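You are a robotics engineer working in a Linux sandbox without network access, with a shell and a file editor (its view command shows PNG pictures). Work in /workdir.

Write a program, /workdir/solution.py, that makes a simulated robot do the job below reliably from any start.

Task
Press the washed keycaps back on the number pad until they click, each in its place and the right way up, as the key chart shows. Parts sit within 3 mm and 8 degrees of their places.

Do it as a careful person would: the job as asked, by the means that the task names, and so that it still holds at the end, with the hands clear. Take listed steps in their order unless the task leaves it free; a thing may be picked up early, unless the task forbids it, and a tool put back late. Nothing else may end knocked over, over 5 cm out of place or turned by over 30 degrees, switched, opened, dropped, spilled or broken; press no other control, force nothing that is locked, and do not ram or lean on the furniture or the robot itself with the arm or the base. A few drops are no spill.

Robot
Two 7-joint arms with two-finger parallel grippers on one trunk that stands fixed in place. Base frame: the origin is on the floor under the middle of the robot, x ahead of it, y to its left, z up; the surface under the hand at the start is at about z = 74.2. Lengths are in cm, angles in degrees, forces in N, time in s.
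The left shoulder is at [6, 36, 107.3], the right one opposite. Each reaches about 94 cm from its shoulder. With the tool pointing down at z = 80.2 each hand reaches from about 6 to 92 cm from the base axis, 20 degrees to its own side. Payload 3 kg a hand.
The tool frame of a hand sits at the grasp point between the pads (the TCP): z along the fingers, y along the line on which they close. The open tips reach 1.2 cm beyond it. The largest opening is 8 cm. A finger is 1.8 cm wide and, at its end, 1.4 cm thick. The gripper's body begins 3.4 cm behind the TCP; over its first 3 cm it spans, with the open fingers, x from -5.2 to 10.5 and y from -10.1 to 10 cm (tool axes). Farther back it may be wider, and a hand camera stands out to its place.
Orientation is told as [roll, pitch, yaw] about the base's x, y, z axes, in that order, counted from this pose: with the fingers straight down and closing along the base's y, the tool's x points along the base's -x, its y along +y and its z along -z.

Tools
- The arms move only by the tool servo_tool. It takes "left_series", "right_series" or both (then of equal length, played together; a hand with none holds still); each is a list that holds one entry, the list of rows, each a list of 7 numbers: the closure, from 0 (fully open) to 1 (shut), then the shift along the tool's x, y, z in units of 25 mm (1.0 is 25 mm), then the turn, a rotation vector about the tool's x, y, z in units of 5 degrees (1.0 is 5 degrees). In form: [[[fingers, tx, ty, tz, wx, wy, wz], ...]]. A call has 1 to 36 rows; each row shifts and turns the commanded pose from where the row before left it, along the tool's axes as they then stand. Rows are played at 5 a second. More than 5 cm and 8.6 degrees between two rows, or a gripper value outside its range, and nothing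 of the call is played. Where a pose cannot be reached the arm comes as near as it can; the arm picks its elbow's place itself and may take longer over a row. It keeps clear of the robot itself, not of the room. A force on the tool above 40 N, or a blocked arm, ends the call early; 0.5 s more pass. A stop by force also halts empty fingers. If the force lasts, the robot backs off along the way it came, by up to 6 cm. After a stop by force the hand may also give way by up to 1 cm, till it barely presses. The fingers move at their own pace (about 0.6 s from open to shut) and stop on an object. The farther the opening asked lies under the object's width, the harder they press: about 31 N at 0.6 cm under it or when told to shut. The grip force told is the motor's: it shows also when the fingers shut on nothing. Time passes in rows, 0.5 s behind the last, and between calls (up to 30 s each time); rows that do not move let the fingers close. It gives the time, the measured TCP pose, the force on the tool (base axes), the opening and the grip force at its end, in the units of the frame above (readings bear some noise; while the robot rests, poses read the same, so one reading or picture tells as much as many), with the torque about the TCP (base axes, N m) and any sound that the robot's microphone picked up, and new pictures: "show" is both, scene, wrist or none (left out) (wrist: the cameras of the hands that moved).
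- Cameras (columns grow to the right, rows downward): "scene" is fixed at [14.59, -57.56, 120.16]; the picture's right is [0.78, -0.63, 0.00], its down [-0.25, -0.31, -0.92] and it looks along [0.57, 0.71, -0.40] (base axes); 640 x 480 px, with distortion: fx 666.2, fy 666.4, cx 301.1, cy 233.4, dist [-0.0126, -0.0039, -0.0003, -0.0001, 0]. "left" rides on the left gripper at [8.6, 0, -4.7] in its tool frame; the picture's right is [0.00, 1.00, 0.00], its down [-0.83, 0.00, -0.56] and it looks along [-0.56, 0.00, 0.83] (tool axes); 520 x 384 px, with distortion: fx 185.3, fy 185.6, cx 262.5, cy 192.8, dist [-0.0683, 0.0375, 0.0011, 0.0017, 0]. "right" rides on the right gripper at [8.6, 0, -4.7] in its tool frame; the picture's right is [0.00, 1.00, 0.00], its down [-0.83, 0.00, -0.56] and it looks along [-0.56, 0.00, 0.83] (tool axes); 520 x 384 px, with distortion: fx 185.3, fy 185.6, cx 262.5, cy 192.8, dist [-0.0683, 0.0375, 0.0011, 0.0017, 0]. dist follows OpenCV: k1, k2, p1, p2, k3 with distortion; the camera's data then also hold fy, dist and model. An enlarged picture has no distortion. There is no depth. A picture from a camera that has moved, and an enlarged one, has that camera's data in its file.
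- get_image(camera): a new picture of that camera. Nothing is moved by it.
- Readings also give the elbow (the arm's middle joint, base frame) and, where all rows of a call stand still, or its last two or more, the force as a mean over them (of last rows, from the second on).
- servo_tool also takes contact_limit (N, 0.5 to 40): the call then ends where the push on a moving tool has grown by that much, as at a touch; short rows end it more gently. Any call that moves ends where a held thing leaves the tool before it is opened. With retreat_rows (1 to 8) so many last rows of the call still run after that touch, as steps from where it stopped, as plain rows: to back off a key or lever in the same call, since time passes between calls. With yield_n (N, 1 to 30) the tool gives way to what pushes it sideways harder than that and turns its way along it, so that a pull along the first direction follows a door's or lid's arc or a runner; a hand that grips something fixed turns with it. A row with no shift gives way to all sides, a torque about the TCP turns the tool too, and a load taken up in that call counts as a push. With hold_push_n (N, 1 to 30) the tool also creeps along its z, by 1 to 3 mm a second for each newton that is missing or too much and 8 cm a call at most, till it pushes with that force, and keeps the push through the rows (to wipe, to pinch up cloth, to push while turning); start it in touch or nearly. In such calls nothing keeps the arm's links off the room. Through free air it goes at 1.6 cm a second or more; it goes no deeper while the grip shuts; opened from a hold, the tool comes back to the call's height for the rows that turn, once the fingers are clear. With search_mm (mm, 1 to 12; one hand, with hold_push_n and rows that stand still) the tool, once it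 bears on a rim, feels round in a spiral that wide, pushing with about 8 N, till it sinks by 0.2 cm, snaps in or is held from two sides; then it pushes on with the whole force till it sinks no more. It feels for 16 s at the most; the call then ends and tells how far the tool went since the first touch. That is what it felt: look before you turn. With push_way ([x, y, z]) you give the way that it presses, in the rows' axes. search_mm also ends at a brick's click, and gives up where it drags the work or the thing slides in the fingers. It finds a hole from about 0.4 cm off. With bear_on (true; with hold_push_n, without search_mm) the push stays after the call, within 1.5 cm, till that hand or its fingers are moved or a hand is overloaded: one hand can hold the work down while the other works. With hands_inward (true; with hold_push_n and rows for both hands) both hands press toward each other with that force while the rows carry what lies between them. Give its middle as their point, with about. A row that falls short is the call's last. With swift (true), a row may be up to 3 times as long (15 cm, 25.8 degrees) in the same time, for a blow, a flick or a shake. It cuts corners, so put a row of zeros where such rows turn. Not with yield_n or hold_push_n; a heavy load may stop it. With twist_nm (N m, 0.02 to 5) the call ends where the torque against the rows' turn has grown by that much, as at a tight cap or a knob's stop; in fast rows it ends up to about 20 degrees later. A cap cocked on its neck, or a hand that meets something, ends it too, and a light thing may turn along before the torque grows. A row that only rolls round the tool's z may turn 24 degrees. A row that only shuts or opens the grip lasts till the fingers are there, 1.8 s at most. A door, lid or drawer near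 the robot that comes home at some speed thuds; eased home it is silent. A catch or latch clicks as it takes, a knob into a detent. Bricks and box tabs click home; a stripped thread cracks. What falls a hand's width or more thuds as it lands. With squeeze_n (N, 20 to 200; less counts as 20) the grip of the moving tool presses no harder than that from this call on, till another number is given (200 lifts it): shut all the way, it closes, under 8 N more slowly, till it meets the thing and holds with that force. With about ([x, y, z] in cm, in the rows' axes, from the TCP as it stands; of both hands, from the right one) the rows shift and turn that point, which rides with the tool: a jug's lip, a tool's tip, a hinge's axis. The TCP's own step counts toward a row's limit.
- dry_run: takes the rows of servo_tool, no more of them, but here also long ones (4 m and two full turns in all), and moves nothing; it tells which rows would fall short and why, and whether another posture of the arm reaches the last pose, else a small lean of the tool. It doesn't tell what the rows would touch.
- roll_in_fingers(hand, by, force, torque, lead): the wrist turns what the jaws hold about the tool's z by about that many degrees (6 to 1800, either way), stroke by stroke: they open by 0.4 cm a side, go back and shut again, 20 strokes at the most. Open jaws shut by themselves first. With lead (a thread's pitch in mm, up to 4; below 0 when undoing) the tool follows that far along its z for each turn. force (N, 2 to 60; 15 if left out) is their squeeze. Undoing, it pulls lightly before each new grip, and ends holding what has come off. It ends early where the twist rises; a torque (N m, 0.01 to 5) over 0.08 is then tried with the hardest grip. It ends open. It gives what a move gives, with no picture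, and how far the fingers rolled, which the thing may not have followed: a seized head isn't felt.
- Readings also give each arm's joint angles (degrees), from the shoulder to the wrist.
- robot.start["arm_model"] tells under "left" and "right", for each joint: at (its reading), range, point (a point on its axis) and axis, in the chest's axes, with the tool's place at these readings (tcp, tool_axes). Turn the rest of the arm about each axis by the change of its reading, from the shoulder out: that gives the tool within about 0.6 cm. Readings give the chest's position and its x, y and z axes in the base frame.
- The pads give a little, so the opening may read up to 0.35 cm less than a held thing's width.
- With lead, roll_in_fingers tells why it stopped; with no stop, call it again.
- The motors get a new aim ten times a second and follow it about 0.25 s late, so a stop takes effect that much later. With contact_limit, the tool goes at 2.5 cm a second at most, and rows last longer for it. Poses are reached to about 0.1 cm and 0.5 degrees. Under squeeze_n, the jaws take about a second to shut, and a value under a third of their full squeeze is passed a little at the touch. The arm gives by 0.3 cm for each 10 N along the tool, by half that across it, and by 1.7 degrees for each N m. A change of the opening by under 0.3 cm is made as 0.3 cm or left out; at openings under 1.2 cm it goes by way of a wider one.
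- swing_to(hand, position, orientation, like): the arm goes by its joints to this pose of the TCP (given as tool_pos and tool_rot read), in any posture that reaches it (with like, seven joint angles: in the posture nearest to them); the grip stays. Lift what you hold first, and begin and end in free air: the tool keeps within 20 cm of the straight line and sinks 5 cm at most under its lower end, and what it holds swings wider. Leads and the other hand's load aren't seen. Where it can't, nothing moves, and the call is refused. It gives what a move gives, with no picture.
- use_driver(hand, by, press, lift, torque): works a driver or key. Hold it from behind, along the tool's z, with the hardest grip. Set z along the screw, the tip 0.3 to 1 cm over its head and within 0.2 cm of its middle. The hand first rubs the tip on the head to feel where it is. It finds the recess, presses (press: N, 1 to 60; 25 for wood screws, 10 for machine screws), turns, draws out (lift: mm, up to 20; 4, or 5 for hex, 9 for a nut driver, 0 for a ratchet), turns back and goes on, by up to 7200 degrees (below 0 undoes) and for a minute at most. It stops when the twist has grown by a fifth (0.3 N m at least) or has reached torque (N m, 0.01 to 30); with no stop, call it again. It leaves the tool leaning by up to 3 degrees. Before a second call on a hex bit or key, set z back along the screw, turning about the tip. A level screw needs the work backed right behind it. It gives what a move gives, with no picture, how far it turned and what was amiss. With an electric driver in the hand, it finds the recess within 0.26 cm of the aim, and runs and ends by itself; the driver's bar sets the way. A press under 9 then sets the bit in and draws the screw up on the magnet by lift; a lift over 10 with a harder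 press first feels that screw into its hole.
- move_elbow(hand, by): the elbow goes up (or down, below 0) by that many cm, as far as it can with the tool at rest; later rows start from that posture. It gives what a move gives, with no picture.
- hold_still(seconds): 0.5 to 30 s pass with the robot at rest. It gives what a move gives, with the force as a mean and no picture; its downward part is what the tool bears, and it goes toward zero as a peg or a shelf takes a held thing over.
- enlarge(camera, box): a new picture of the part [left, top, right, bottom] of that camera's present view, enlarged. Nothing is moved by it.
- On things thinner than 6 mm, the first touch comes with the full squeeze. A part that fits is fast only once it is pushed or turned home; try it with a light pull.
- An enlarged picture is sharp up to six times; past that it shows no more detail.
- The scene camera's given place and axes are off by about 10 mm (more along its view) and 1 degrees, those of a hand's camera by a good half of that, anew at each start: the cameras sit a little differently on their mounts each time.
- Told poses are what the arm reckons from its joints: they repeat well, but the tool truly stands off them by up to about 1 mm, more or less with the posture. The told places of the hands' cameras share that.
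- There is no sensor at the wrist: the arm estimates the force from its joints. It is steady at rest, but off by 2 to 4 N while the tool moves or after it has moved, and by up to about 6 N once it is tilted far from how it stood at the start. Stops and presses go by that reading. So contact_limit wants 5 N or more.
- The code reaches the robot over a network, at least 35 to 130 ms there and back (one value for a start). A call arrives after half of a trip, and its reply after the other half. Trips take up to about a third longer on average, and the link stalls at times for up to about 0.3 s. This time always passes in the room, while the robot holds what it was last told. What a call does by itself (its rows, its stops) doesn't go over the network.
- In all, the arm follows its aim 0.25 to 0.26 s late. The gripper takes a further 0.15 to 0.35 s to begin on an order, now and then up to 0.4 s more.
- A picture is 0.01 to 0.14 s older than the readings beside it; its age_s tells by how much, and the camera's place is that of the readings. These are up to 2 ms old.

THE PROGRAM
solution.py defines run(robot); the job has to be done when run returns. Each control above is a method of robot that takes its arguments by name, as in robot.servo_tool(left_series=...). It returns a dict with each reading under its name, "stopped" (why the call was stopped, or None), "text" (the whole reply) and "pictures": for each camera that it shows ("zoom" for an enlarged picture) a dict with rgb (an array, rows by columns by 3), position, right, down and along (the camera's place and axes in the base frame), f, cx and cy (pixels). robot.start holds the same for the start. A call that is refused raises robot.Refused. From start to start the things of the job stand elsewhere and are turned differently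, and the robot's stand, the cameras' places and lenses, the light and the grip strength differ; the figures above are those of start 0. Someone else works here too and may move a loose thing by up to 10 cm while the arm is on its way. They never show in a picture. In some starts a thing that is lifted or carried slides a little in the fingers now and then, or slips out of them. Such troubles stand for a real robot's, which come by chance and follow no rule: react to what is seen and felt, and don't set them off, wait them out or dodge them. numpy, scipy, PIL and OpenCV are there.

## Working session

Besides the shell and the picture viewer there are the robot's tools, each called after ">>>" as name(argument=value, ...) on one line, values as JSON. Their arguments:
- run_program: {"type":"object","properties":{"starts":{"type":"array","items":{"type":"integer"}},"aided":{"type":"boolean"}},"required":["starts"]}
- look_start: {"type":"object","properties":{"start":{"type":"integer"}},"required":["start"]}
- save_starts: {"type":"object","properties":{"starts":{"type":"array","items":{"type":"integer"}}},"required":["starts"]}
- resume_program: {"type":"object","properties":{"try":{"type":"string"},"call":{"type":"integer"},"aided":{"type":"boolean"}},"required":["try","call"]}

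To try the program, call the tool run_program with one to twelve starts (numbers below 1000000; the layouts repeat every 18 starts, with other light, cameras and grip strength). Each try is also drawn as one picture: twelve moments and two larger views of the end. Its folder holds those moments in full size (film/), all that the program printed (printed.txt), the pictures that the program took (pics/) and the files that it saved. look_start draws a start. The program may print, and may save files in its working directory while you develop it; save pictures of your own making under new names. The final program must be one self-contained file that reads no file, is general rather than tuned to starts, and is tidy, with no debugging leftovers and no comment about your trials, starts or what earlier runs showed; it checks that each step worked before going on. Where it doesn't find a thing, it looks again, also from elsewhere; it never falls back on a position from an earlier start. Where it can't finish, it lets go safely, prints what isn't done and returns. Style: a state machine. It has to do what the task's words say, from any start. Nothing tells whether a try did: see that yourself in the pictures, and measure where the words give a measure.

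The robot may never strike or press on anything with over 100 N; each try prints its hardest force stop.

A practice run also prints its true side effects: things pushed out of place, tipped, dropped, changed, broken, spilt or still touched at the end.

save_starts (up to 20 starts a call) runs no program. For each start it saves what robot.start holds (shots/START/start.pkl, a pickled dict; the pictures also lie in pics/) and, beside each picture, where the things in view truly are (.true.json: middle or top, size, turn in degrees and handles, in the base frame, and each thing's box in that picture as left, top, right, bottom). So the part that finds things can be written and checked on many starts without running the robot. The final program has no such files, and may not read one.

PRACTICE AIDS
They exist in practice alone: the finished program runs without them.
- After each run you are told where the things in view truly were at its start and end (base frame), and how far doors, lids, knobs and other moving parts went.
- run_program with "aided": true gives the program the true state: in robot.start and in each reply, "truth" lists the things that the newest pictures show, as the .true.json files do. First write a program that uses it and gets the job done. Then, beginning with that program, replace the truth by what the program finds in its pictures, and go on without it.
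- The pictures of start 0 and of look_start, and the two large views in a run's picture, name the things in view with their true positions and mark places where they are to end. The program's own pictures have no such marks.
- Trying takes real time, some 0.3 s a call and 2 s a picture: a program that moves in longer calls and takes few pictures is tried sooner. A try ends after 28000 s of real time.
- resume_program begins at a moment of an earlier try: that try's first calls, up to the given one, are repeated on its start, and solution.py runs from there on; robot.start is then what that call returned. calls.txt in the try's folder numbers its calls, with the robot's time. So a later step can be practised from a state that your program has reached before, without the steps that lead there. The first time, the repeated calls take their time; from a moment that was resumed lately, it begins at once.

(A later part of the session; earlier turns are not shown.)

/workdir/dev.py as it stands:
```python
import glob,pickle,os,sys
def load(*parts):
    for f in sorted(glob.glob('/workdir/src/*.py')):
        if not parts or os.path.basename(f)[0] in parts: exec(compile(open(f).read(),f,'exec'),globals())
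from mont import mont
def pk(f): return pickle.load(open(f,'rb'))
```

```bash
cd /workdir && cat src/h_job.py
```

```text
# ---------------------------------------------------------------- the job

# Distance, angle off the tool's z, pitch and yaw.
CALIBRATION_VIEWS = ((16, 34, 0, 0), (14, 5, 0, 0), (15, 25, 0, 75), (13, 45, 0, 75), (14, 20, 20, 0),
                     (15, 25, 0, -75), (13, 45, 0, -75), (14, 30, -20, 0), (22, 40, -25, 0))
SWEEP = ((58, 22), (82, 24), (82, -22), (58, -20), (58, 0), (84, 0), (76, 44), (76, -42), (44, 30), (44, -30))
AROUND_PAD = list(itertools.product((-5.2, 0.6, 6.4), (-4.8, 0, 4.8), [0]))
# How far the pad may be from where it was last, and how far to look for its edges: after a way, and after a step.
AFTER_WAY = ([0.1, 0.1, 0.1, 0.1, 0.1, 0.2], (0.15, 0.1, 0.06, 0.04, 0.03))
AFTER_STEP = ([0.04, 0.04, 0.04, 0.03, 0.03, 0.07], (0.06, 0.04, 0.03))
MOST_TRIES = 12  # for each cap
MOST_TIME = 5000  # s


class Job:
    """The state machine: each state is a method that returns the next one, or None at the end."""

    def __init__(self, robot):
        self.robot = robot
        self.arms = [Arm(robot, side) for side in ("left", "right")]
        self.arm = self.arms[0]  # the one at work; the other is parked
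        self.room = Room()
        self.plan = None
        self.held = None  # the cap's frame in the tool's axes
        self.lost_at = None  # where to begin a search
        self.tries = Counter()

    def run(self):
        state = self.find_pad
        state = getattr(self, DBG.get('first', 'find_pad'))  #DBG
        while state is not None:
            snapshot(self, state)  #DBG
            try:
                state = state()
                if self.held is not None and not self.arm.holds():
                    state = self.dropped
            except (self.robot.Refused, np.linalg.LinAlgError) as error:
                print(f"The step '{state.__name__}' failed: {error}")
                note('!! error', state.__name__, error)  #DBG
                state = None if state == self.finish else self.recover

    def may(self, most, *what):
        """Count one more try at something; tells whether it is allowed."""
        self.tries[what] += 1
        return self.tries[what] <= most

    def in_time(self):
        return self.arm.readings["clock"] < MOST_TIME

    # ---- moving

    def way_to(self, arm, pose):
        """A free way that the arm can follow, or None."""
        height = CRUISE_HEIGHT
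        if self.held is not None:
            load = np.vstack([apply(self.held, CAP_SHAPE[self.plan.key]), finger_ends(arm.opening)])
            height = CARRY_HEIGHT + max(-apply(tool_frame([0, 0, 0, *lean, 0]), load)[:, 2].min()
                                        for lean in (arm.aim[3:5], pose[3:5], (0, 0)))
        return next(filter(arm.can_follow, self.room.routes(arm, pose, height)), None)

    def park(self, arm):
        """Take an empty hand aside, and straighten out its arm."""
        pose = np.array([60, 50 * arm.outward, 93, 0, 0, 0], float)
        way = self.way_to(arm, pose)
        back = np.r_[-10 * direction(heading(arm.aim[:3] - arm.shoulder)), 0, 0, 0]
        arm.move(*way or [raised(arm.aim, 6), raised(arm.aim, 15) + back], opening=FULL_OPENING, rest=1)
        if way is None or arm.twisted:
            arm.untwist(pose)

    def go(self, arm, pose, opening=None):
        """Bring a hand to a pose by a free way; tells whether it is there."""
        if pose is None:
            return False
        if arm is not self.arm:
            if not any(self.room.routes(arm, pose)):
                return False
            self.park(self.arm)
            self.arm = arm
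        if arm.twisted and self.held is None:
            self.park(arm)
        way = self.way_to(arm, pose)
        if way is None:
            note('  no way', arm.side, arm.aim, pose)  #DBG
            return False
        stopped = arm.move(*way, opening=opening, rest=4)
        if stopped or np.abs(arm.pose - pose).max() > 1: note('  go', arm.side, pose, arm.pose - pose, stopped)  #DBG
        if arm.twisted or abs(pose[4]) > 26: note('  posture', arm.side, pose, arm.readings[arm.side + "_joint angles"])  #DBG
        return not stopped and np.linalg.norm(arm.pose[:3] - pose[:3]) < 1

    def visit(self, target, distance, angle, facing=None):
        """Bring a camera to look at a place, facing this way or away from its shoulder; tells whether one could."""
        for arm in sorted(self.arms, key=lambda arm: apart(arm.shoulder, target) - 4 * (arm is self.arm)):
            yaw = 0 if facing is None else facing - heading(target - arm.shoulder)
            if self.go(arm, self.room.viewpoint(arm, target, distance, angle, 0, yaw), FULL_OPENING):
                return True
        return False

    def let_go(self):
        self.arm.move(opening=self.arm.opening + SLACK, rest=4)
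        self.held = None
        self.arm.lift(LOOK_LIFT)

    # ---- looking at the table

    def missing(self):
        return [key for key in ORDER if key not in self.room.seated and key not in self.room.loose]

    def read_at(self, place, likely=None):
        """Read the cap at a place on the table and note where it lies; returns its key or None."""
        room = self.room
        view = self.arm.look(box_around(place, 2.6))
        around, spread = level(place, 0), [0.3, 0.3, 0.3, 3, 3, 5]
        key = None
        if likely is not None:
            key, cap = read_cap(view, [likely], upright(room.loose[likely]), 1.0, spread, range(-16, 17, 8))
        if key is None:
            key, cap = read_cap(view, sorted(set(KEYS) - room.seated), around, 1.5, spread)
        note('  read', key, place, truth_error(key, cap))  #DBG
        room.loose = {other: at for other, at in room.loose.items() if apart(at[:, 3], place) > 1.2}
        if key is not None:
            room.found(key, cap)
        return key

    def scan(self, target, facing=None):
        """Look over the table around a place and read the caps that are new there."""
        if not self.visit(np.r_[target[:2], self.room.table], 27, 20, facing):
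            return
        room, view = self.room, self.arm.look()
        view.hide(apply(room.pad, corners(PAD_BOX)), 1)
        view.hide(apply(room.stand, STAND))
        eye = view.pose[:3, 3]
        for spot in loose_spots(view, room.table):
            slant = apart(spot, eye) / (eye[2] - room.table)
            if slant > 1.6 or any(apart(spot, middle_of(cap)) < 1.2 for cap in room.loose.values()):
                continue
            if slant > 1.1 or self.read_at(spot) is None:
                room.spots = [spot] + [other for other in room.spots if apart(spot, other) > 2]

    def examine_spots(self):
        """Read the unread things from close by, and from another side if need be."""
        for spot in list(self.room.spots):
            if self.missing() and self.may(1, "spot", *np.round(spot[:2] / 2)):
                for facing in (None, 70, -70):
                    if self.visit(spot, 14, 20, facing) and self.read_at(spot):
                        break

    def close_views(self, target, angle, facings):
        views = [self.arm.look(box_around(target - [0, 0, CAP_HEIGHT / 2], 4))
                 for facing in facings if self.visit(target, 16, angle, facing)]
        for view in views:
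            hide_known(view, self.room.known_caps())
        return views

    def locate(self, place):
        """Look at a place from all around for a missing cap that lies any way up, and note how it lies."""
        room = self.room
        by_pad = box_gaps(np.r_[place[:2], room.pad[2, 3]][None], room.pad, PAD_BOX)[0] < 3
        heights = room.table + np.array(STRAY_HEIGHTS if by_pad else STRAY_HEIGHTS[:1])
        target = np.r_[place[:2], np.median(heights)]
        views = self.close_views(target, 15, [None]) + self.close_views(target, 50, range(-144, 145, 72))
        guesses = []
        for height in heights:
            found = stray_guesses(views, self.missing(), height, room.pad)
            guesses += [stray for stray in found if room.has_room(stray.cap, 1)][:6]
        fits = rank_strays(views, guesses, room)
        note('  located', target, len(views), [(round(b, 2), s.side, truth_error(s.key, s.cap)) for b, s in fits[:3]])  #DBG
        if not fits or fits[0][0] < LEAST_BACKING / 2:
            return
        best = fits[0][1]
        facing = heading(-best.side * best.cap[:3, 2])
        views += self.close_views(middle_of(best.cap), 50, (facing - 35, facing + 35))
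        fits = rank_strays(views, [stray for _, stray in fits[:6]], room)
        note('  found', len(views), [(round(b, 2), s.side, truth_error(s.key, s.cap)) for b, s in fits[:3]])  #DBG
        if fits and fits[0][0] > LEAST_BACKING:
            room.found(fits[0][1].key, fits[0][1].cap)

    # ---- looking at the pad

    def look_at_slot(self, key):
        """A picture of the keys around a slot, and of the cap in the hand."""
        box = np.clip(SLOT[key] + corners([(-4, 4), (-4, 4), (0, 1.2)]), [-4.7, -3.8, 0], [4.7, 3.8, 2])
        points = apply(self.arm.pad, box)
        return self.arm.look(points if self.held is None else np.vstack([points, self.around_held()]))

    def around_held(self):
        return apply(self.arm.tool @ self.held, CAP_SHAPE[self.plan.key] * 1.3)

    def follow_pad(self, view, spread, reaches, without=None):
        """Put right the working arm's idea of the pad from a picture; tells whether it showed enough."""
        empty = [key for key in KEYS if key not in self.room.seated and key != without]
        pad, met = fit_pad(view, self.arm.pad, spread, self.room.seated, empty, reaches)
        note('  pad', met, round(DBG['share'], 2), difference(self.arm.pad, pad))  #DBG
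        if met >= LEAST_MET:
            self.arm.pad = pad
        return met >= LEAST_MET

    def pad_view(self, key):
        """A picture of the keys around a slot, with the camera's frame in the pad's axes; None if they aren't there."""
        view = self.look_at_slot(key)
        if self.held is not None:
            view.hide(self.around_held())
        if not self.follow_pad(view, *AFTER_WAY, without=key):
            return None
        view.pose = inverse(self.arm.pad) @ view.pose
        return view

    def pad_views(self, key):
        target = apply(self.room.pad, SLOT[key] + [0, 0, CAP_HEIGHT])
        views = [self.pad_view(key) for facing in (-75, 0, 75) if self.visit(target, 15, 35, facing)]
        return [view for view in views if view is not None]

    def measure_hold(self, view):
        """Find how the cap sits in the fingers and rule it out of the picture; tells whether it was made out.

        The camera can't tell a shift toward it from one upward. The fingers let the cap ride up or slide
        down, so its place and its lean along their width are kept as they were on the table.
        """
        key, expected = self.plan.key, self.arm.tool @ self.held
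        spread = [0, 0.1, 0.2, 3, 0, 2] if abs(self.held[1, 1]) > 0.7 else [0.1, 0, 0.2, 0, 3, 2]
        fits = [fit_legend([view], key, expected @ frame([0, 0, rise]), spread, (0.3, 0.2, 0.15, 0.1, 0.05, 0.03))
                for rise in (-0.15, 0, 0.15)]
        cap, match = fit_legend([view], key, max(fits, key=lambda fit: fit[1])[0], spread)
        note('  hold', round(match, 2), difference(expected, cap), tool_pose(inverse(cap) @ self.arm.tool, 90))  #DBG
        if match > FAIR_MATCH:
            self.held = inverse(self.arm.tool) @ cap
            view.hide(apply(cap, CAP_SHAPE[key]))
        return match > FAIR_MATCH

    # ---- states: getting to know the table

    def find_pad(self):
        for arm in self.arms:
            self.park(arm)
        for arm, y in zip(self.arms[::-1] * 2, (-5, 5, -28, 28)):
            if not self.go(arm, np.array([50, y, 97, 0, -25, 0])):
                continue
            wide = arm.look()
            place = spot_pad(wide)[1]
            met, pad = match_grid(arm.look(box_around(place - [0, 0, 0.6], 7)), place[2], np.arange(-60, 61, 3))
            if met >= 10:
                pad = upright(pad)
                stand, match = find_chart([wide], pad)
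                note('  pad', met, pad[:3, 3], heading(pad[:, 0]), 'chart', stand[:3, 3], heading(stand[:, 0]), match)  #DBG
                if match > 0.5:
                    self.room.pad, self.room.stand = pad, stand
                    return self.calibrate
        print("The pad and its chart weren't found.")
        return self.finish

    def calibrate(self):
        """Find how each camera sits on its hand, from pictures of the pad."""
        room, wide = self.room, []
        for arm in sorted(self.arms, key=lambda arm: -apart(arm.shoulder, room.pad[:, 3])):
            views, sights = [], []
            for sight in CALIBRATION_VIEWS:
                if self.go(arm, room.viewpoint(arm, room.pad[:3, 3], *sight)):
                    view = arm.look(apply(room.pad, corners([(-5.5, 5.5), (-4.5, 4.5), (0, 0)])))
                    met, pad = match_grid(view, room.pad[2, 3], heading(room.pad[:, 0]) + np.arange(-6, 7, 3))
                    if met >= 8:
                        views.append(view)
                        sights.append(pad)
            mount, pad, share = fit_mount(views, sights) if len(views) >= 3 else (None, None, 0)
            note('  mount', arm.side, len(views), round(share, 2), mount is not None and (difference(np.eye(4), mount), pad[:3, 3], heading(pad[:, 0])))  #DBG
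            if share < 0.5:
                print(f"The {arm.side} camera didn't get a good enough look at the pad.")
                return self.find_pad if self.may(2, "calibrate") else self.finish
            arm.mount, arm.pad, room.pad, room.table = mount, pad, pad, pad[2, 3] - SLIDER_HEIGHT
            if self.go(arm, np.array([52, pad[1, 3] + 6 * arm.outward, 97, 0, -25, 0])):
                wide.append(arm.look())
        stand, match = find_chart(wide, room.pad) if wide else (None, 0)
        note('  chart', stand[:3, 3], heading(stand[:, 0]), match)  #DBG
        if match > 0.5:
            room.stand = stand
        self.lost_at = room.pad[:3, 3]
        return self.survey

    def survey(self):
        """Look the table over until all caps are known."""
        for count, target in enumerate(SWEEP):
            if count >= 4:
                self.examine_spots()
            if self.missing():
                self.scan(np.array(target))
        note('  missing', self.missing(), 'spots', self.room.spots)  #DBG
        return self.choose

    # ---- states: one cap

    def choose(self):
        """Pick the next cap: first any that lies astray, last any that no plain grip can reach."""
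        if not self.in_time():
            return self.finish
        room = self.room
        keys = [key for key in ORDER if key in room.loose and self.tries[key,] < MOST_TRIES]
        astray = [key for key in keys if room.astray(key)]
        steps = sorted(itertools.product(astray, [(pinch_plan, self.reach), (press_plan, self.press)]),
                       key=lambda step: self.tries[step[0], step[1][0]] // 2)
        steps += [(key, way) for way in [(make_plan, self.approach), (pinch_plan, self.reach)]
                  for key in keys if key not in astray]
        for key, (planner, state) in steps:
            self.plan = planner(room, self.arms, key, self.tries[key, planner])
            if self.plan is not None:
                note('==', key, planner.__name__, self.plan.arm.side, self.plan.grip is not None and tool_pose(room.loose[key] @ self.plan.grip if key in astray else self.plan.grip, 90), self.plan.rests and self.plan.rests[0][:2, 3])  #DBG
                self.tries.update([(key,), (key, planner)])
                return state
        return self.search if self.missing() and self.may(2, "search") else self.review

    def approach(self):
        """See that the cap still lies there, from right above it and from over the grip."""
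        key, arm, grip, _ = self.plan
        room, eyes, tops = self.room, [], []
        for back, lift in ((7, 6), (0, LOOK_LIFT)):
            cap = upright(room.loose[key])
            pose = raised(arm.pose_for(cap @ grip), lift)
            pose[:3] += back * direction(pose[5])
            if back and not (room.allows(arm, pose) and any(room.routes(arm, pose))):
                continue
            if not self.go(arm, pose, grip_width(key, grip) + SLACK):
                return self.choose
            if self.read_at(cap[:3, 3], key) != key:
                return self.lose(cap[:3, 3])
            eyes.append(arm.eye)
            tops.append(apply(room.loose[key], [0, 0, CAP_HEIGHT]))
        if apart(tops[0], tops[-1]) > 0.3 or room.astray(key):
            return self.choose
        cap = room.loose[key] = upright(room.loose[key]) if tilt_of(room.loose[key]) < 2.5 else room.loose[key]
        cap[:3, 3] = triangulate(eyes, tops) - CAP_HEIGHT * cap[:3, 2]
        note('  both', len(tops), tops[0] - tops[-1], cap[:3, 3], round(tilt_of(cap), 1))  #DBG
        self.plan = self.plan._replace(grip=inverse(cap) @ upright(cap) @ grip)
        return self.grasp if can_take(room, arm, key, upright(cap), grip, 0.3) else self.choose

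    def reach(self):
        """Bring the hand over a cap that has just been located."""
        key, arm, grip, _ = self.plan
        pose = raised(arm.pose_for(self.room.loose[key] @ grip), LOOK_LIFT)
        return self.grasp if self.go(arm, pose, grip_width(key, grip) + SLACK) else self.choose

    def grasp(self):
        key, arm, grip, rests = self.plan
        cap = self.room.loose[key]
        pose = arm.pose_for(cap @ grip)
        stopped = arm.move(raised(pose, LOOK_LIFT)) or arm.feel_down(pose)
        note('  down', stopped, arm.pose - pose)  #DBG
        if stopped and arm.pose[2] > pose[2] + 0.15:
            arm.lift(LOOK_LIFT)
            return self.lose(cap[:3, 3])
        arm.move(opening=0, rest=4)
        self.held = pinched(inverse(cap) @ arm.tool)
        del self.room.loose[key]
        closed = arm.opening  #DBG
        if self.room.astride(cap) and self.pad_view(key):
            arm.lift(1)
            if arm.holds() and not self.pad_view(key):
                return self.put_back
        arm.lift(3)
        note('  grip', closed, arm.opening, arm.readings['stopped'])  #DBG
        if not arm.holds():
            return self.dropped
        return self.carry if rests is None and self.measure_hold(arm.look(self.around_held())) else self.set_down

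    def set_down(self):
        """Put the cap on a free place of the table, as nearly upright as can be."""
        key, arm, _, rests = self.plan
        room, grip = self.room, inverse(self.held)
        for place in itertools.chain(rests or [], rest_frames(room, arm, key, self.held)):
            pose = arm.pose_for(place @ grip)
            lowest = apply(tool_frame(pose), finger_ends(arm.opening + SLACK))[:, 2].min()
            pose = raised(pose, max(0.08, room.table + 0.1 - lowest))
            if can_take(room, arm, key, place, grip, 0.3) and self.way_to(arm, raised(pose, 1.8)):
                break
        else:
            return self.finish
        if not self.go(arm, raised(pose, 1.8)):
            return self.set_down if self.may(MOST_TRIES, "set down") else self.finish
        arm.feel_down(pose)
        note('  set', pose, arm.readings['stopped'], arm.pose - pose, 'tilt', round(tilt_of(place)))  #DBG
        self.let_go()
        if rests is not None:
            del self.tries[key, make_plan], self.tries[key, pinch_plan]
        room.loose[key] = upright(place)
        return self.choose if self.read_at(place[:3, 3], key) == key else self.lose(middle_of(place))

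    def slot_pose(self, height):
        return self.arm.pose_for(self.arm.pad @ frame(SLOT[self.plan.key] + [0, 0, height]) @ inverse(self.held))

    def carry(self):
        """Bring the cap over its slot and look at both, from higher up too if little of the pad shows."""
        key, arm = self.plan[:2]
        for height in (HOVER, HOVER + 2.5):
            pose = self.slot_pose(height)
            if not (self.room.allows(arm, pose, leeway=0.3) and self.go(arm, pose)):
                return self.set_down
            view = self.look_at_slot(key)
            if not self.measure_hold(view):
                return self.set_down
            if self.follow_pad(view, *AFTER_WAY):
                return self.align
        return self.regain_pad if self.may(2, key, "pad") else self.set_down

    def align(self):
        """Lower the cap until it is right over its stem."""
        key, arm = self.plan[:2]
        for attempt in range(8):
            height = release_height(self.room, key, inverse(self.held))
            pose = self.slot_pose(height)
            if height > 1.55 or not self.room.allows(arm, pose, leeway=0.3) or arm.ease_down(pose):
                break
            view = self.look_at_slot(key)
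            if not self.measure_hold(view):
                break
            self.follow_pad(view, *AFTER_STEP)
            miss = difference(arm.pad @ frame(SLOT[key] + [0, 0, height]), arm.tool @ self.held)
            note('  MISS', round(height, 2), miss)  #DBG
            if np.abs(miss[:2]).max() < 0.045 + 0.005 * attempt and abs(miss[2]) < 0.15 and np.abs(miss[3:]).max() < 2:
                return self.release
        arm.lift(3)
        return self.set_down

    def release(self):
        self.let_go()
        return self.inspect

    def inspect(self):
        """See that the cap lies straight on its stem."""
        key = self.plan.key
        view = self.pad_view(key)
        lie, match = lie_in([view], key) if view else (None, 0)
        note('  LIE', round(match, 2), lie)  #DBG
        self.tries[key, "press"] = 0
        if match < LEAST_MATCH or not on_stem(lie):
            return self.scrutinise
        return self.straighten if abs(lie[5]) > 2.5 and self.may(2, key, "straighten") else self.press

    def straighten(self):
        """Shut the fingers once more on a cap that lies turned on its stem, if they have room beside its skirt."""
        key, arm, grip, _ = self.plan
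        height = lowest_hold(self.room, key, grip)
        if height + GRIP_HEIGHT > UNSNAPPED + SKIRT_HEIGHT:
            return self.press
        if not arm.feel_down(arm.pose_for(arm.pad @ frame(SLOT[key] + [0, 0, height]) @ grip)):
            arm.move(opening=0, rest=4)
        self.let_go()
        return self.inspect

    def press(self):
        """Press the cap with one finger until it snaps."""
        key, room = self.plan.key, self.room
        room.loose.pop(key, None)
        options = deque(sorted(press_poses(room, self.arms, key), key=lambda option: (
            option[0] is not self.arm, abs(option[1][5] - self.arm.aim[5]) // 45, apart(option[1], option[0].shoulder))))
        options.rotate(-self.tries[key, "press"])
        self.tries[key, "press"] += 1
        for arm, pose in options:
            if self.go(arm, raised(pose, 1.2), FULL_OPENING):
                if arm.press(pose):
                    room.seated.add(key)
                break
        return self.choose if key in room.seated else self.scrutinise

    # ---- states: when something has gone wrong

    def scrutinise(self):
        """Look at a slot from three sides: its cap is home, or ready for a press, or awry, or gone."""
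        key, room = self.plan.key, self.room
        views = self.pad_views(key)
        if len(views) < 2 and self.may(2, key, "pad"):
            return self.regain_pad
        lie, match = lie_in(views, key) if len(views) > 1 else (None, 0)
        note('  scrutiny', len(views), round(match, 2), lie)  #DBG
        if match < FAIR_MATCH:
            return self.lose(apply(room.pad, SLOT[key]))
        if is_home(lie):
            room.seated.add(key)
        elif on_stem(lie) and self.tries[key, "press"] < 2:
            return self.press
        else:
            room.found(key, self.arm.pad @ resting(key) @ nudge(lie))
        return self.choose

    def put_back(self):
        """The cap is fast on a stem and the pad comes up with it: lower both again, and leave that cap alone."""
        self.arm.move(raised(self.arm.aim, -1), step=0.3, rest=2, contact_limit=TOUCH)
        self.let_go()
        self.tries[self.plan.key,] = MOST_TRIES
        return self.scrutinise

    def dropped(self):
        note('  DROPPED', self.arm.pose, self.arm.readings['stopped'])  #DBG
        place, self.held = self.arm.pose[:3], None
        self.arm.lift(LOOK_LIFT)
        return self.scrutinise if apart(place, apply(self.room.pad, SLOT[self.plan.key])) < 1.5 else self.lose(place)

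    def lose(self, place):
        """Give up the place of the cap at work, and go to look for it there."""
        self.room.loose.pop(self.plan.key, None)
        self.lost_at = place
        return self.seek

    def seek(self):
        """Look over the table around where a cap was lost."""
        for facing in (None, 90, -90):
            if self.missing():
                self.scan(self.lost_at, facing)
            if any(apart(spot, self.lost_at) < 1.5 for spot in self.room.spots):
                break
        return self.search if self.missing() else self.choose

    def search(self):
        """Look closely wherever a cap may lie that isn't upright in the open."""
        room = self.room
        places = sorted([*room.spots, *apply(room.pad, AROUND_PAD)], key=lambda place: apart(place, self.lost_at))
        near = [spot for spot in room.spots if apart(spot, self.lost_at) < 8]
        done = []
        for place in [*near, self.lost_at, *places]:
            if self.missing() and self.in_time() and all(apart(place, other) > 1.5 for other in done):
                self.locate(place)
                done.append(place)
        return self.survey if self.missing() else self.choose

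    def regain_pad(self):
        """Find the pad anew, by the legends on it or by its bare sliders."""
        room, arm = self.room, self.arm
        if self.go(arm, room.viewpoint(arm, arm.pad[:3, 3], 24, 20)):
            empty = [key for key in KEYS if key not in room.seated]
            fits = [fit_pad(arm.look(apply(guess, corners(PAD_BOX))), guess, [0.3, 0.3, 0.05, 0.1, 0.1, 4],
                            room.seated, empty, (0.3, 0.2, 0.1, 0.06, 0.04))
                    for guess in pad_guesses(arm.look(box_around(arm.pad[:3, 3], 13)), arm.pad, room.seated)]
            pad, met = max(fits, key=lambda fit: fit[1])
            note('  regained', [fit[1] for fit in fits], difference(arm.pad, pad))  #DBG
            if met >= 2 * LEAST_MET:
                for each in (room, *self.arms):
                    each.pad = pad
        return self.scrutinise if self.held is None else self.carry

    def recover(self):
        """Go on after a step that broke off."""
        if self.lost_at is None or not self.may(3, "recover"):
            return self.finish
        self.arm.lift(3)
        return self.choose if self.held is None else self.set_down

    # ---- states: the end

    def review(self):
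        """See from three sides that every cap is home, and go back once to any that isn't."""
        room = self.room
        views = self.pad_views("five")
        for key in ORDER:
            if key in room.seated and len(views) > 1:
                lie, match = lie_in(views, key)
                note('  REV', key, round(match, 2), lie)  #DBG
                if not (match > FAIR_MATCH and is_home(lie)) and self.may(1, key, "review"):
                    note('  review doubts', key)  #DBG
                    self.plan = Plan(key, self.arm, None, None)
                    if match > FAIR_MATCH and on_stem(lie):
                        return self.press
                    room.seated.remove(key)
                    return self.scrutinise
        return self.finish

    def finish(self):
        """Let go of what is held, take the hands away and tell what is left."""
        left = [key for key in KEYS if key not in self.room.seated]
        print("Not pressed on: " + ", ".join(left) if left else "All keycaps are pressed on.")
        if self.held is not None:
            self.arm.feel_down(raised(self.arm.aim, self.room.table + TIP - self.arm.aim[2]))
            self.let_go()
        self.arm.lift(3)
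        self.park(self.arm)


def run(robot):
    robot = Tap(robot)  #DBG
    Job(robot).run()
```

```bash
cd /workdir && cat src/a_head.py && cat dbg.py ed.py && cat sm.sh rs.sh lg.sh
```

```text
"""Press the loose keycaps back onto the number pad.

Lengths are in cm, angles in degrees. The axes of the pad and of a cap: x toward
the top of the legend, y to its left, z up. The pad's origin is the middle of its
key grid, level with the red sliders; a cap's origin is the middle of its rim.
A hand pose is (x, y, z, roll, pitch, yaw), with the yaw unwrapped.
"""
import base64
import copy
import itertools
import zlib
from collections import Counter, deque, namedtuple

import cv2
import numpy as np
from scipy import ndimage
from scipy.spatial.transform import Rotation

# The key chart: row and column of the middle of each key.
CHART = {
    "numlock": (0, 0), "slash": (0, 1), "star": (0, 2), "minus": (0, 3),
    "seven": (1, 0), "eight": (1, 1), "nine": (1, 2), "plus": (1.5, 3),
    "four": (2, 0), "five": (2, 1), "six": (2, 2),
    "one": (3, 0), "two": (3, 1), "three": (3, 2), "enter": (3.5, 3),
    "zero": (4, 0.5), "point": (4, 2),
}
FITTED = "numlock"
KEYS = [key for key in CHART if key != FITTED]
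# In this order all but the last three have room for the fingers beside them.
ORDER = ["zero", "point", "star", "three", "six", "four", "enter", "minus",
         "slash", "one", "five", "nine", "seven", "plus", "two", "eight"]
PITCH = 1.905
SLOT = {key: np.array([(2 - row) * PITCH, (1.5 - column) * PITCH, 0.0])
        for key, (row, column) in CHART.items()}

# Shapes of the parts.
CAP_HEIGHT, SKIRT_HEIGHT, TOP_INSET, CAP_CORNER = 1.25, 0.5, 0.23, 0.125
CAP_HALF = {key: np.array([0.9, 0.9]) for key in CHART}
CAP_HALF.update(plus=np.array([1.852, 0.9]), enter=np.array([1.852, 0.9]),
                zero=np.array([0.9, 1.852]))
CAP_PROFILE = ((0, 0), (SKIRT_HEIGHT, 0), (1.19, 0.18), (CAP_HEIGHT, TOP_INSET))  # height and inset
LEGEND_HEIGHT = 1.27
CAP_WALL, SOCKET_HALF, SOCKET_DEPTH = 0.15, 0.295, 0.09
SEAT, UNSNAPPED = -0.065, 0.1  # the rim of a seated cap, and of one that only rests on its stem
GRIP_HEIGHT = 0.18  # of the fingers' ends over a cap's rim
MOST_TILT, FLANK_TILT = 45.0, 104.0  # of a cap: from which it falls upright, and as it lies on its flank
SLIDER_HALF = 0.364
STEM_HALF, STEM_HEIGHT = 0.21, 0.38
CASE_BOX = ((-5.65, 6.85), (-4.75, 4.75), (-2.0, 0))
PAD_BOX = (*CASE_BOX[:2], (-2.0, CAP_HEIGHT))
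STEM_BOX = ((-STEM_HALF, STEM_HALF), (-STEM_HALF, STEM_HALF), (0, STEM_HEIGHT))
SPOT_BOX = ((-1.5, 1.5), (-1.5, 1.5), (0, 1.8))
SLIDER_HEIGHT = 2.02  # over the mat
BOARD_LEAN, BOARD_PITCH, BOARD_GRID_MIDDLE = 30.0, 4.7, 13.0
STAND = ((0, -15, 0), (0, 15, 0), (20, -15, 0), (20, 15, 0), (16, -15, 27), (16, 15, 27))
TABLE = 74.2  # about; measured anew at the pad

# The robot, in the tool's axes.
TIP, FINGER_HALF, FINGER_THICK, FULL_OPENING = 1.2, 0.9, 1.4, 8.0
HAND_BOXES = (((-3.3, 3.3), (-10.3, 10.3), (-11.0, -3.4)),  # gripper
              ((3.3, 10.8), (-2.2, 2.2), (-9.0, -3.0)),  # camera
              ((-5.2, 5.2), (-5.0, 5.0), (-26.0, -4.6)))  # flange and wrist
UPPER_ARM, FOREARM, WRIST_OFFSET, WRIST_TO_TCP = 32.65, 39.25, 8.8, 20.7
FOREARM_KINK = 12.1  # of its axis, down from the line through elbow and wrist
MOST_INWARD_LEAN, LEAST_WRIST_BEND = 30.0, 6.0
PITCHES = range(-20, 51, 5)  # at which the hand can work on the table
ROW_UNITS = np.array([2.5, 2.5, 2.5, 5.0, 5.0, 5.0])
MOST_ROWS, MOST_ZOOM = 36, 6
SPARE_REACH, SPARE_GAP = 0.5, 0.6
CRUISE_HEIGHT, CARRY_HEIGHT = 6.6, 4.0  # over the table: of the TCP, and of a cap in the fingers
# How far a way keeps toward the shoulder and higher up, and how much of the hand's lean it keeps there.
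DETOURS = ((0, 0, 1), (5, 1, 1), (5, 1, 0.5), (10, 3, 0), (10, 3, 0.5), (10, 3, 1), (16, 3, 0), (16, 3, 0.5),
           (16, 3, 1), (24, 6, 0), (24, 6, 1))

LOOK_LIFT = 4.8  # of the hand over a cap that it looks at
SLACK = 0.7  # of the open fingers around a cap
HOVER, LOW_RELEASE = 2.0, 0.8  # of a cap's rim over the sliders
LEAST_HOLD = 0.8  # of the opening with a cap in the fingers
TOUCH, MOST_PRESS = 8.0, 30.0  # N
SIDE_GIVE = 0.04  # cm for each N

EDGE_NOISE = 0.8  # pixels
FACE_NOISE = 0.15  # of its contrast
LEAST_MATCH, FAIR_MATCH = 0.9, 0.8  # to tell a legend from the others, and to follow a known one
LEAST_MET, LEAST_SHARE = 60, 0.45  # of the pad's points in view, that a picture has to bear out
LEAST_BACKING = 0.13  # by all views, of a cap that lies any way up
STRAY_HEIGHTS = (1.0, 2.9, 4.2)  # of such a cap's face: on the table, on the stems and on the keys


import pickle, sys, re, time
np.set_printoptions(suppress=True,linewidth=200,precision=2,sign=' ')
DBG=dict(truth={},calls=0,job=None,clock=0)
class Tap:
    def __init__(s,robot): s.r=robot; s.start=robot.start; s.Refused=robot.Refused; s.upd(robot.start)
    def upd(s,r):
        for t in r.get('truth') or []: DBG['truth'][t['name'].split()[0]]=t
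        DBG['clock']=r.get('clock',DBG['clock'])
    def __getattr__(s,name):
        def call(**k):
            DBG['calls']+=1; r=getattr(s.r,name)(**k); s.upd(r)
            if name!='enlarge' and (h:=heard(r)) and sys._getframe(2).f_code.co_name!='press': note('  heard',h)
            return r
        return call
def heard(r): return re.findall(r'heard[^\n]*',r['text'])
LOG=open('log.txt','w',buffering=1)
def note(*a): print(f"{DBG['calls']:3d}",*a,file=LOG)
def truth_error(key,cap):
    t=DBG['truth'].get(key)
    if t is None or cap is None: return ''
    return 'err',apply(cap,[0,0,.6])-t['centre'],round(wrap(heading(cap[:,0])+90-t['yaw']),1),round(tilt_of(cap)),t['tilt']
def keep(arm,picture):
    f=sys._getframe(2); names=[]; job=None
    while f is not None:
        if type(f.f_locals.get('self')).__name__ in('Job','Exp'): job=f.f_locals['self']; names.append(f.f_code.co_name)
        f=f.f_back
    d={k:v for k,v in picture.items() if k!='rgb'}
    d.update(hand=arm.side,tool=arm.tool,camera=arm.camera,mount=arm.mount,opening=arm.opening,pad=arm.pad,names=names,truth=dict(DBG['truth']),
             held=job.held,key=job.plan and job.plan.key,seated=set(job.room.seated),loose=dict(job.room.loose),stand=job.room.stand,table=job.room.table)
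    with open('looks.pkl','ab') as o: pickle.dump((DBG['calls'],d),o)
def snapshot(job,state):
    note('>',state.__name__,job.plan and job.plan.key,f"t={DBG['clock']:.0f}")
    arms=[{k:v for k,v in a.__dict__.items() if k not in('robot','readings','lens')} for a in job.arms]
    for a,b in zip(arms,job.arms): a['lens']={k:v for k,v in b.lens.items() if k!='rgb'}
    d={k:v for k,v in job.__dict__.items() if k not in('robot','arms','arm','room','plan','view')}
    d['tries']={tuple(getattr(x,'__name__',x) for x in k):v for k,v in job.tries.items()}
    plan=job.plan and tuple(job.arms.index(x) if isinstance(x,Arm) else x for x in job.plan)
    with open('states.pkl','ab') as o: pickle.dump((DBG['calls'],state.__name__,pickle.dumps((d,arms,job.arms.index(job.arm),job.room.__dict__,plan,DBG['truth']))),o)
def restore(robot,blob,calls,first,cls=None):
    d,arms,i,room,plan,truth=pickle.loads(base64.b64decode(blob)); DBG.update(truth=truth,calls=calls,first=first); robot=Tap(robot)
    A=[]
    for a in arms:
        b=Arm.__new__(Arm); b.__dict__.update(a,robot=robot,readings=robot.start); b.lens['rgb']=np.zeros((384,520,3),np.uint8); A.append(b)
    if 'left_tool_pos' not in robot.start:
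        r=robot.hold_still(seconds=.5)
        for b in A: b.readings=r
    real=globals()['Arm']; globals()['Arm']=lambda r,side: A[side=='right']
    job=(cls or Job)(robot); globals()['Arm']=real
    job.__dict__.update(d); job.arm=A[i]; job.room.__dict__.update(room)
    job.tries=Counter({tuple(globals()[x] if str(x).endswith('_plan') else x for x in (k if isinstance(k,tuple) else (k,))):v for k,v in d['tries'].items()})
    if job.lost_at is None and job.room.pad is not None: job.lost_at=job.room.pad[:3,3]
    if plan: job.plan=Plan(plan[0],A[plan[1]],*plan[2:])
    return job
def sub(f,a,b,n=1):
    f=f if '/' in f else __import__('glob').glob(f'/workdir/src/{f}*.py')[0]
    s=open(f).read(); assert s.count(a)>=1,(f,a); open(f,'w').write(s.replace(a,b) if n==0 else s.replace(a,b,n))
def cut(f,a,b,new):
    f=f if '/' in f else __import__('glob').glob(f'/workdir/src/{f}*.py')[0]
    s=open(f).read(); i=s.index(a); j=s.index(b,i) if b else len(s); open(f,'w').write(s[:i]+new+s[j:])
# short summary of a run: the states and what went wrong
for d in runs/$1*; do echo "#### $d $(tail -1 $d/log.txt | cut -c1-60) tries=$(grep -c '==' $d/log.txt) aligns=$(grep -c MISS $d/log.txt)"; grep -E "LIE|heard|  go |no way|DROP|> survey|missing \['|read None|hold 0\.[0-8]|hold -|!!|> (search|seek|nudge|shove)|found|review" $d/log.txt | grep -v "push" | sed 's/array//g; s/np.float64//g; s/  */ /g' | cut -c1-130 | awk '!/LIE (0.9[5-9]|1.0) \[ ?-?0\.0?[0-9]? +-?0\.0?[0-9]? / && !/> survey None/' | head -${2:-12}; done
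# recovery summary
grep -E "!!|==|located|found|scrutiny|DROPPED|  down stop|  grip|  set |no way|short|  go |heard|> (seek|search|survey|regain|recover|finish)|regained" runs/$1*/log.txt | grep -v push | awk -v a=${2:-0} -v b=${3:-99999} '$1>=a && $1<=b' | sed "s/array//g; s/np.float64//g; s/  */ /g; s/'err', //g; s/[(),]//g; s/; the commanded.*//" | awk '/make_plan.*None/{skip=1; next} /^ ?[0-9]+ grip/ && skip {skip=0; next} {print}' | cut -c1-165
awk -v a=$2 -v b=$3 '$1>=a && $1<=b' runs/$1*/log.txt | sed 's/array//g; s/np.float64//g; s/  */ /g' | cut -c1-190
```

```bash
cd /workdir && sh lg.sh 040_start22 415 470 | head -60; python3 plan1.py
```

```text
417 push 0.7 [-3. -0.1 8. ] [ 0. 0.] [ 0.07 -0.03 -0.23 -0.84 0.06 0.07] ['heard: click'] None
418 push 1.05 [-4.8 1. 12.8] [-0.12 -0. ] [ 0.07 -0.04 -0.28 -1.24 0.06 0.17] [] None
419 push 1.4 [-1.5 -1.1 15.3] [-0.31 0.04] [ 0. -0. -0.41 -1.74 0.16 0.07] ['heard: snap'] None
420 > choose slash t=579
420 == one make_plan right [ -0.52 0.3 1.68 0. 40. 150. ] [ 67.91 14.97]
420 > approach one t=579
425 posture right [ 88.19 -4.68 80.62 0. 40. 209.03] [3.7, 79.3, 30.1, 51.1, -41.8, 17.2, -172.6]
426 read one [88.72 -4.38 74.14] 
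426 both 1 [ 0. 0. 0.] [88.6 -4.53 74.18] 0.0
426 > grasp one t=592
429 down None [-0.06 -0.02 -0.02 0.1 -0.1 -0.09]
431 grip 0.0 0.0 None
431 > dropped one t=601
431 DROPPED [ 88.02 -4.85 78.91 0.1 39.9 208.9 ] None
432 > seek one t=602
436 read one [89.79 -3.44 74.18] 
436 > choose one t=610
436 == five make_plan left [ 0. 0. 1.38 0. 0. 90. ] None
436 > approach five t=610
441 read five [ 74.5 33.64 74.26] 
444 read five [ 74.52 33.62 74.01] 
444 both 2 [-0.07 -0.04 -0.19] [ 74.53 33.61 74.14] 0.0
444 > grasp five t=622
447 down None [-0. 0.05 -0.01 0. -0.2 -0.05]
449 grip 1.72 1.72 None
450 hold 0.99 [-0.02 -0. 0.09 0. 0.69 0.41] [ 0. -0.03 1.28 -0.69 -0. 89.59]
450 > carry five t=630
453 hold 0.99 [ 0.01 -0. -0.01 0. -0.06 -0.06] [-0. -0.03 1.29 -0.62 -0. 89.65]
453 pad 2043 1.0 [ 0.03 0.02 -0.02 0.02 -0.21 -0.1 ]
453 > align five t=638
455 hold 0.99 [-0. -0. -0. -0. 0.1 0.18] [-0. -0.03 1.29 -0.72 -0. 89.47]
455 pad 1900 1.0 [-0.01 0.01 -0. -0.01 0.01 -0. ]
455 MISS 0.8 [ 0. -0.01 0.01 -0.17 0.28 0.5 ]
455 > release five t=641
457 > inspect five t=645
458 pad 2815 1.0 [-0.01 -0.02 0.02 -0.03 0.05 0.04]
458 LIE 1.0 [ 0. -0.01 -0.03 0.39 0.18 -0.84]
458 > press five t=645
462 push 0.7 [-2.9 1.9 8.8] [ 0. 0.] [ 0.05 -0.01 -0.22 -0.69 -0.16 0.03] ['heard: click'] None
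463 push 1.05 [-1.9 0.4 11.4] [-0.12 0.08] [ 0.05 0.02 -0.38 -1.19 0.14 -0.07] ['heard: snap'] None
464 > choose five t=653
464 == nine make_plan right [ 0. 0. 1.38 0. 0. 0. ] [ 73.92 2.97]
464 > approach nine t=653
469 read nine [ 73.25 -15.7 74.24] 
0 zer:r0^0.80 poi:r90^0.80 sta:l0^0.80 thr:r0^0.80 six:r0^0.80 fou:l0^0.80 ent:l90^0.80 min:l90^0.80 sla:l90^0.80 one:l0^0.80 fiv:l90^0.80 nin:r0^0.80 sev:r180^0.80 plu:l0^1.11 two:l0^1.11 eig:l180/30>l0^1.11 0.9
1 zer:r0^0.80 poi:r0>r90^0.80 sta:l0^0.80 thr:l0^0.80 six:r0^0.80 fou:l-90^0.80 ent:r90^0.80 min:l-90^0.80 sla:l180>r90^0.80 one:r0^0.80 fiv:l-90^0.80 nin:r0^0.80 sev:l0^0.80 plu:r0^1.11 two:l0^1.11 eig:l0^1.11 1.0
2 zer:r0^0.80 poi:r90^0.80 sta:l90/5s>r0^0.80 thr:r0^0.80 six:r0^0.80 fou:l0^0.80 ent:r90^0.80 min:r-90^0.80 sla:l180>r90^0.80 one:r0/15>r0^0.80 fiv:l-90^0.80 nin:r0^0.80 sev:r0^0.80 plu:l0^1.11 two:r0^1.11 eig:l0^1.11 1.9
3 zer:l0^0.80 poi:l90^0.80 sta:l0/-10>l0^0.80 thr:l0^0.80 six:l0^0.80 fou:l0^0.80 ent:r90^0.80 min:r10>l90^0.80 sla:l160/40>l90^0.80 one:r0^0.80 fiv:l90^0.80 nin:r0^0.80 sev:l0^0.80 plu:l0^1.11 two:l0^1.11 eig:l0^1.11 1.3
4 zer:l-90/30>l0^0.80 poi:r90/35>l90^0.80 sta:l180/8^0.80 thr:l0^0.80 six:r0>l0^0.80 fou:l0^0.80 ent:l0/-5>l90^0.80 min:l90/8^0.80 sla:l90^0.80 one:r150/45>l0^0.80 fiv:l90^0.80 nin:r0>l0^0.80 sev:l0^0.80 plu:l0^1.11 two:l90^1.11 eig:l0^1.11 1.2
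5 zer:r0^0.80 poi:r90^0.80 sta:l90/10>l-90^0.80 thr:l0^0.80 six:l0^0.80 fou:l0^0.80 ent:r-90^0.80 min:l-90^0.80 sla:l-90^0.80 one:r180/25>l0^0.80 fiv:l-90^0.80 nin:r0>l0^0.80 sev:r0>l0^0.80 plu:l0^1.11 two:l0^1.11 eig:l0^1.11 1.3
6 zer:l0^0.80 poi:r90^0.80 sta:l0^0.80 thr:l0^0.80 six:r0^0.80 fou:l90/-5>l0^0.80 ent:r90^0.80 min:l90^0.80 sla:l210/-10>l90^0.80 one:l0^0.80 fiv:l90^0.80 nin:r0^0.80 sev:l0^0.80 plu:l0^1.11 two:l90^1.11 eig:l0^1.11 1.1
7 zer:l0^0.80 poi:l90^0.80 sta:l180^0.80 thr:l0/-5>l0^0.80 six:l0^0.80 fou:l0^0.80 ent:r90^0.80 min:l90^0.80 sla:l-90^0.80 one:r90/-20>l0^0.80 fiv:l180>l90^0.80 nin:r90>l0^0.80 sev:l0^0.80 plu:l0^1.11 two:l0^1.11 eig:l0^1.11 1.0
8 zer:r0^0.80 poi:r-90^0.80 sta:l-90^0.80 thr:r0^0.80 six:r0^0.80 fou:l0^0.80 ent:r90^0.80 min:l-90^0.80 sla:l0>r90^0.80 one:l90/15>r0^0.80 fiv:l-90^0.80 nin:r180/-5>l0^0.80 sev:r0^0.80 plu:l0^1.11 two:l0^1.11 eig:l80/25>l0^1.11 1.1
9 zer:r0^0.80 poi:r90^0.80 sta:l0^0.80 thr:r0^0.80 six:r0^0.80 fou:l0^0.80 ent:r90^0.80 min:l90^0.80 sla:r0>r90^0.80 one:r0^0.80 fiv:l90^0.80 nin:r0^0.80 sev:l0^0.80 plu:r0^1.11 two:l0^1.11 eig:l180/-5>r0^1.11 1.0
10 zer:r0^0.80 poi:r90^0.80 sta:l180^0.80 thr:r0^0.80 six:r0^0.80 fou:l0^0.80 ent:r180/-20>r90^0.80 min:l-90^0.80 sla:l90^0.80 one:l90>r0^0.80 fiv:l90^0.80 nin:r80/35>l180^0.80 sev:l0^0.80 plu:l0^1.11 two:l0^1.11 eig:l0^1.11 1.0
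11 zer:l0^0.80 poi:r-90/-15>r90^0.80 sta:l0^0.80 thr:r180^0.80 six:r180^0.80 fou:l0^0.80 ent:r0/25>r90^0.80 min:l-90^0.80 sla:l0>l-90^0.80 one:l-90>l0^0.80 fiv:l-90^0.80 nin:r0>l0^0.80 sev:l0^0.80 plu:r0^1.11 two:l0^1.11 eig:l0^1.11 1.3
12 zer:r0^0.80 poi:l90^0.80 sta:l0^0.80 thr:l0^0.80 six:r0^0.80 fou:l0^0.80 ent:r90^0.80 min:l90^0.80 sla:l-90^0.80 one:r0^0.80 fiv:l90^0.80 nin:r0^0.80 sev:l0^0.80 plu:l0^1.11 two:l0^1.11 eig:l0^1.11 0.9
13 zer:r90^0.80 poi:NONE[ 88.1 -14.4] sta:l-90^0.80 thr:r0^0.80 six:r0^0.80 fou:l0^0.80 ent:r90^0.80 min:r90^0.80 sla:r90^0.80 one:r180/15>r0^0.80 fiv:l-90^0.80 nin:r90/-5>r0^0.80 sev:r0^0.80 plu:r0^1.11 two:l0^1.11 eig:l0^1.11 1.4
14 zer:l0^0.80 poi:r-90/-20>l-90^0.80 sta:l0^0.80 thr:l0^0.80 six:r0>l0^0.80 fou:l0^0.80 ent:r180/-10>r90^0.80 min:l-90^0.80 sla:l260/40>l-90^0.80 one:l190/25>l0^0.80 fiv:l-90^0.80 nin:r0>l0^0.80 sev:l0^0.80 plu:l-90^1.11 two:l0^1.11 eig:l180/-20>l-90^1.11 1.6
15 zer:l-90^0.80 poi:l180>l90^0.80 sta:l0^0.80 thr:r0^0.80 six:l0^0.80 fou:l-90/-20>l0^0.80 ent:r0>l90^0.80 min:l-90^0.80 sla:l90^0.80 one:l90>l0^0.80 fiv:l90^0.80 nin:r0^0.80 sev:l0^0.80 plu:l0^1.11 two:l0^1.11 eig:l0^1.11 1.2
16 zer:l0^0.80 poi:r-90>r90^0.80 sta:l0^0.80 thr:r0^0.80 six:r0^0.80 fou:l0^0.80 ent:r90^0.80 min:r90^0.80 sla:l0>r90^0.80 one:l-90/30>l0^0.80 fiv:l-90^0.80 nin:r0^0.80 sev:r0^0.80 plu:l0^1.11 two:l0^1.11 eig:l180/-5>r0^1.11 1.1
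17 zer:l0^0.80 poi:r90^0.80 sta:l0^0.80 thr:r0^0.80 six:r0^0.80 fou:l0^0.80 ent:r90^0.80 min:l-90^0.80 sla:l-90^0.80 one:r180/25>r0^0.80 fiv:r90^0.80 nin:r0^0.80 sev:l0^0.80 plu:l0^1.11 two:l0^1.11 eig:l0^1.11 1.0
```

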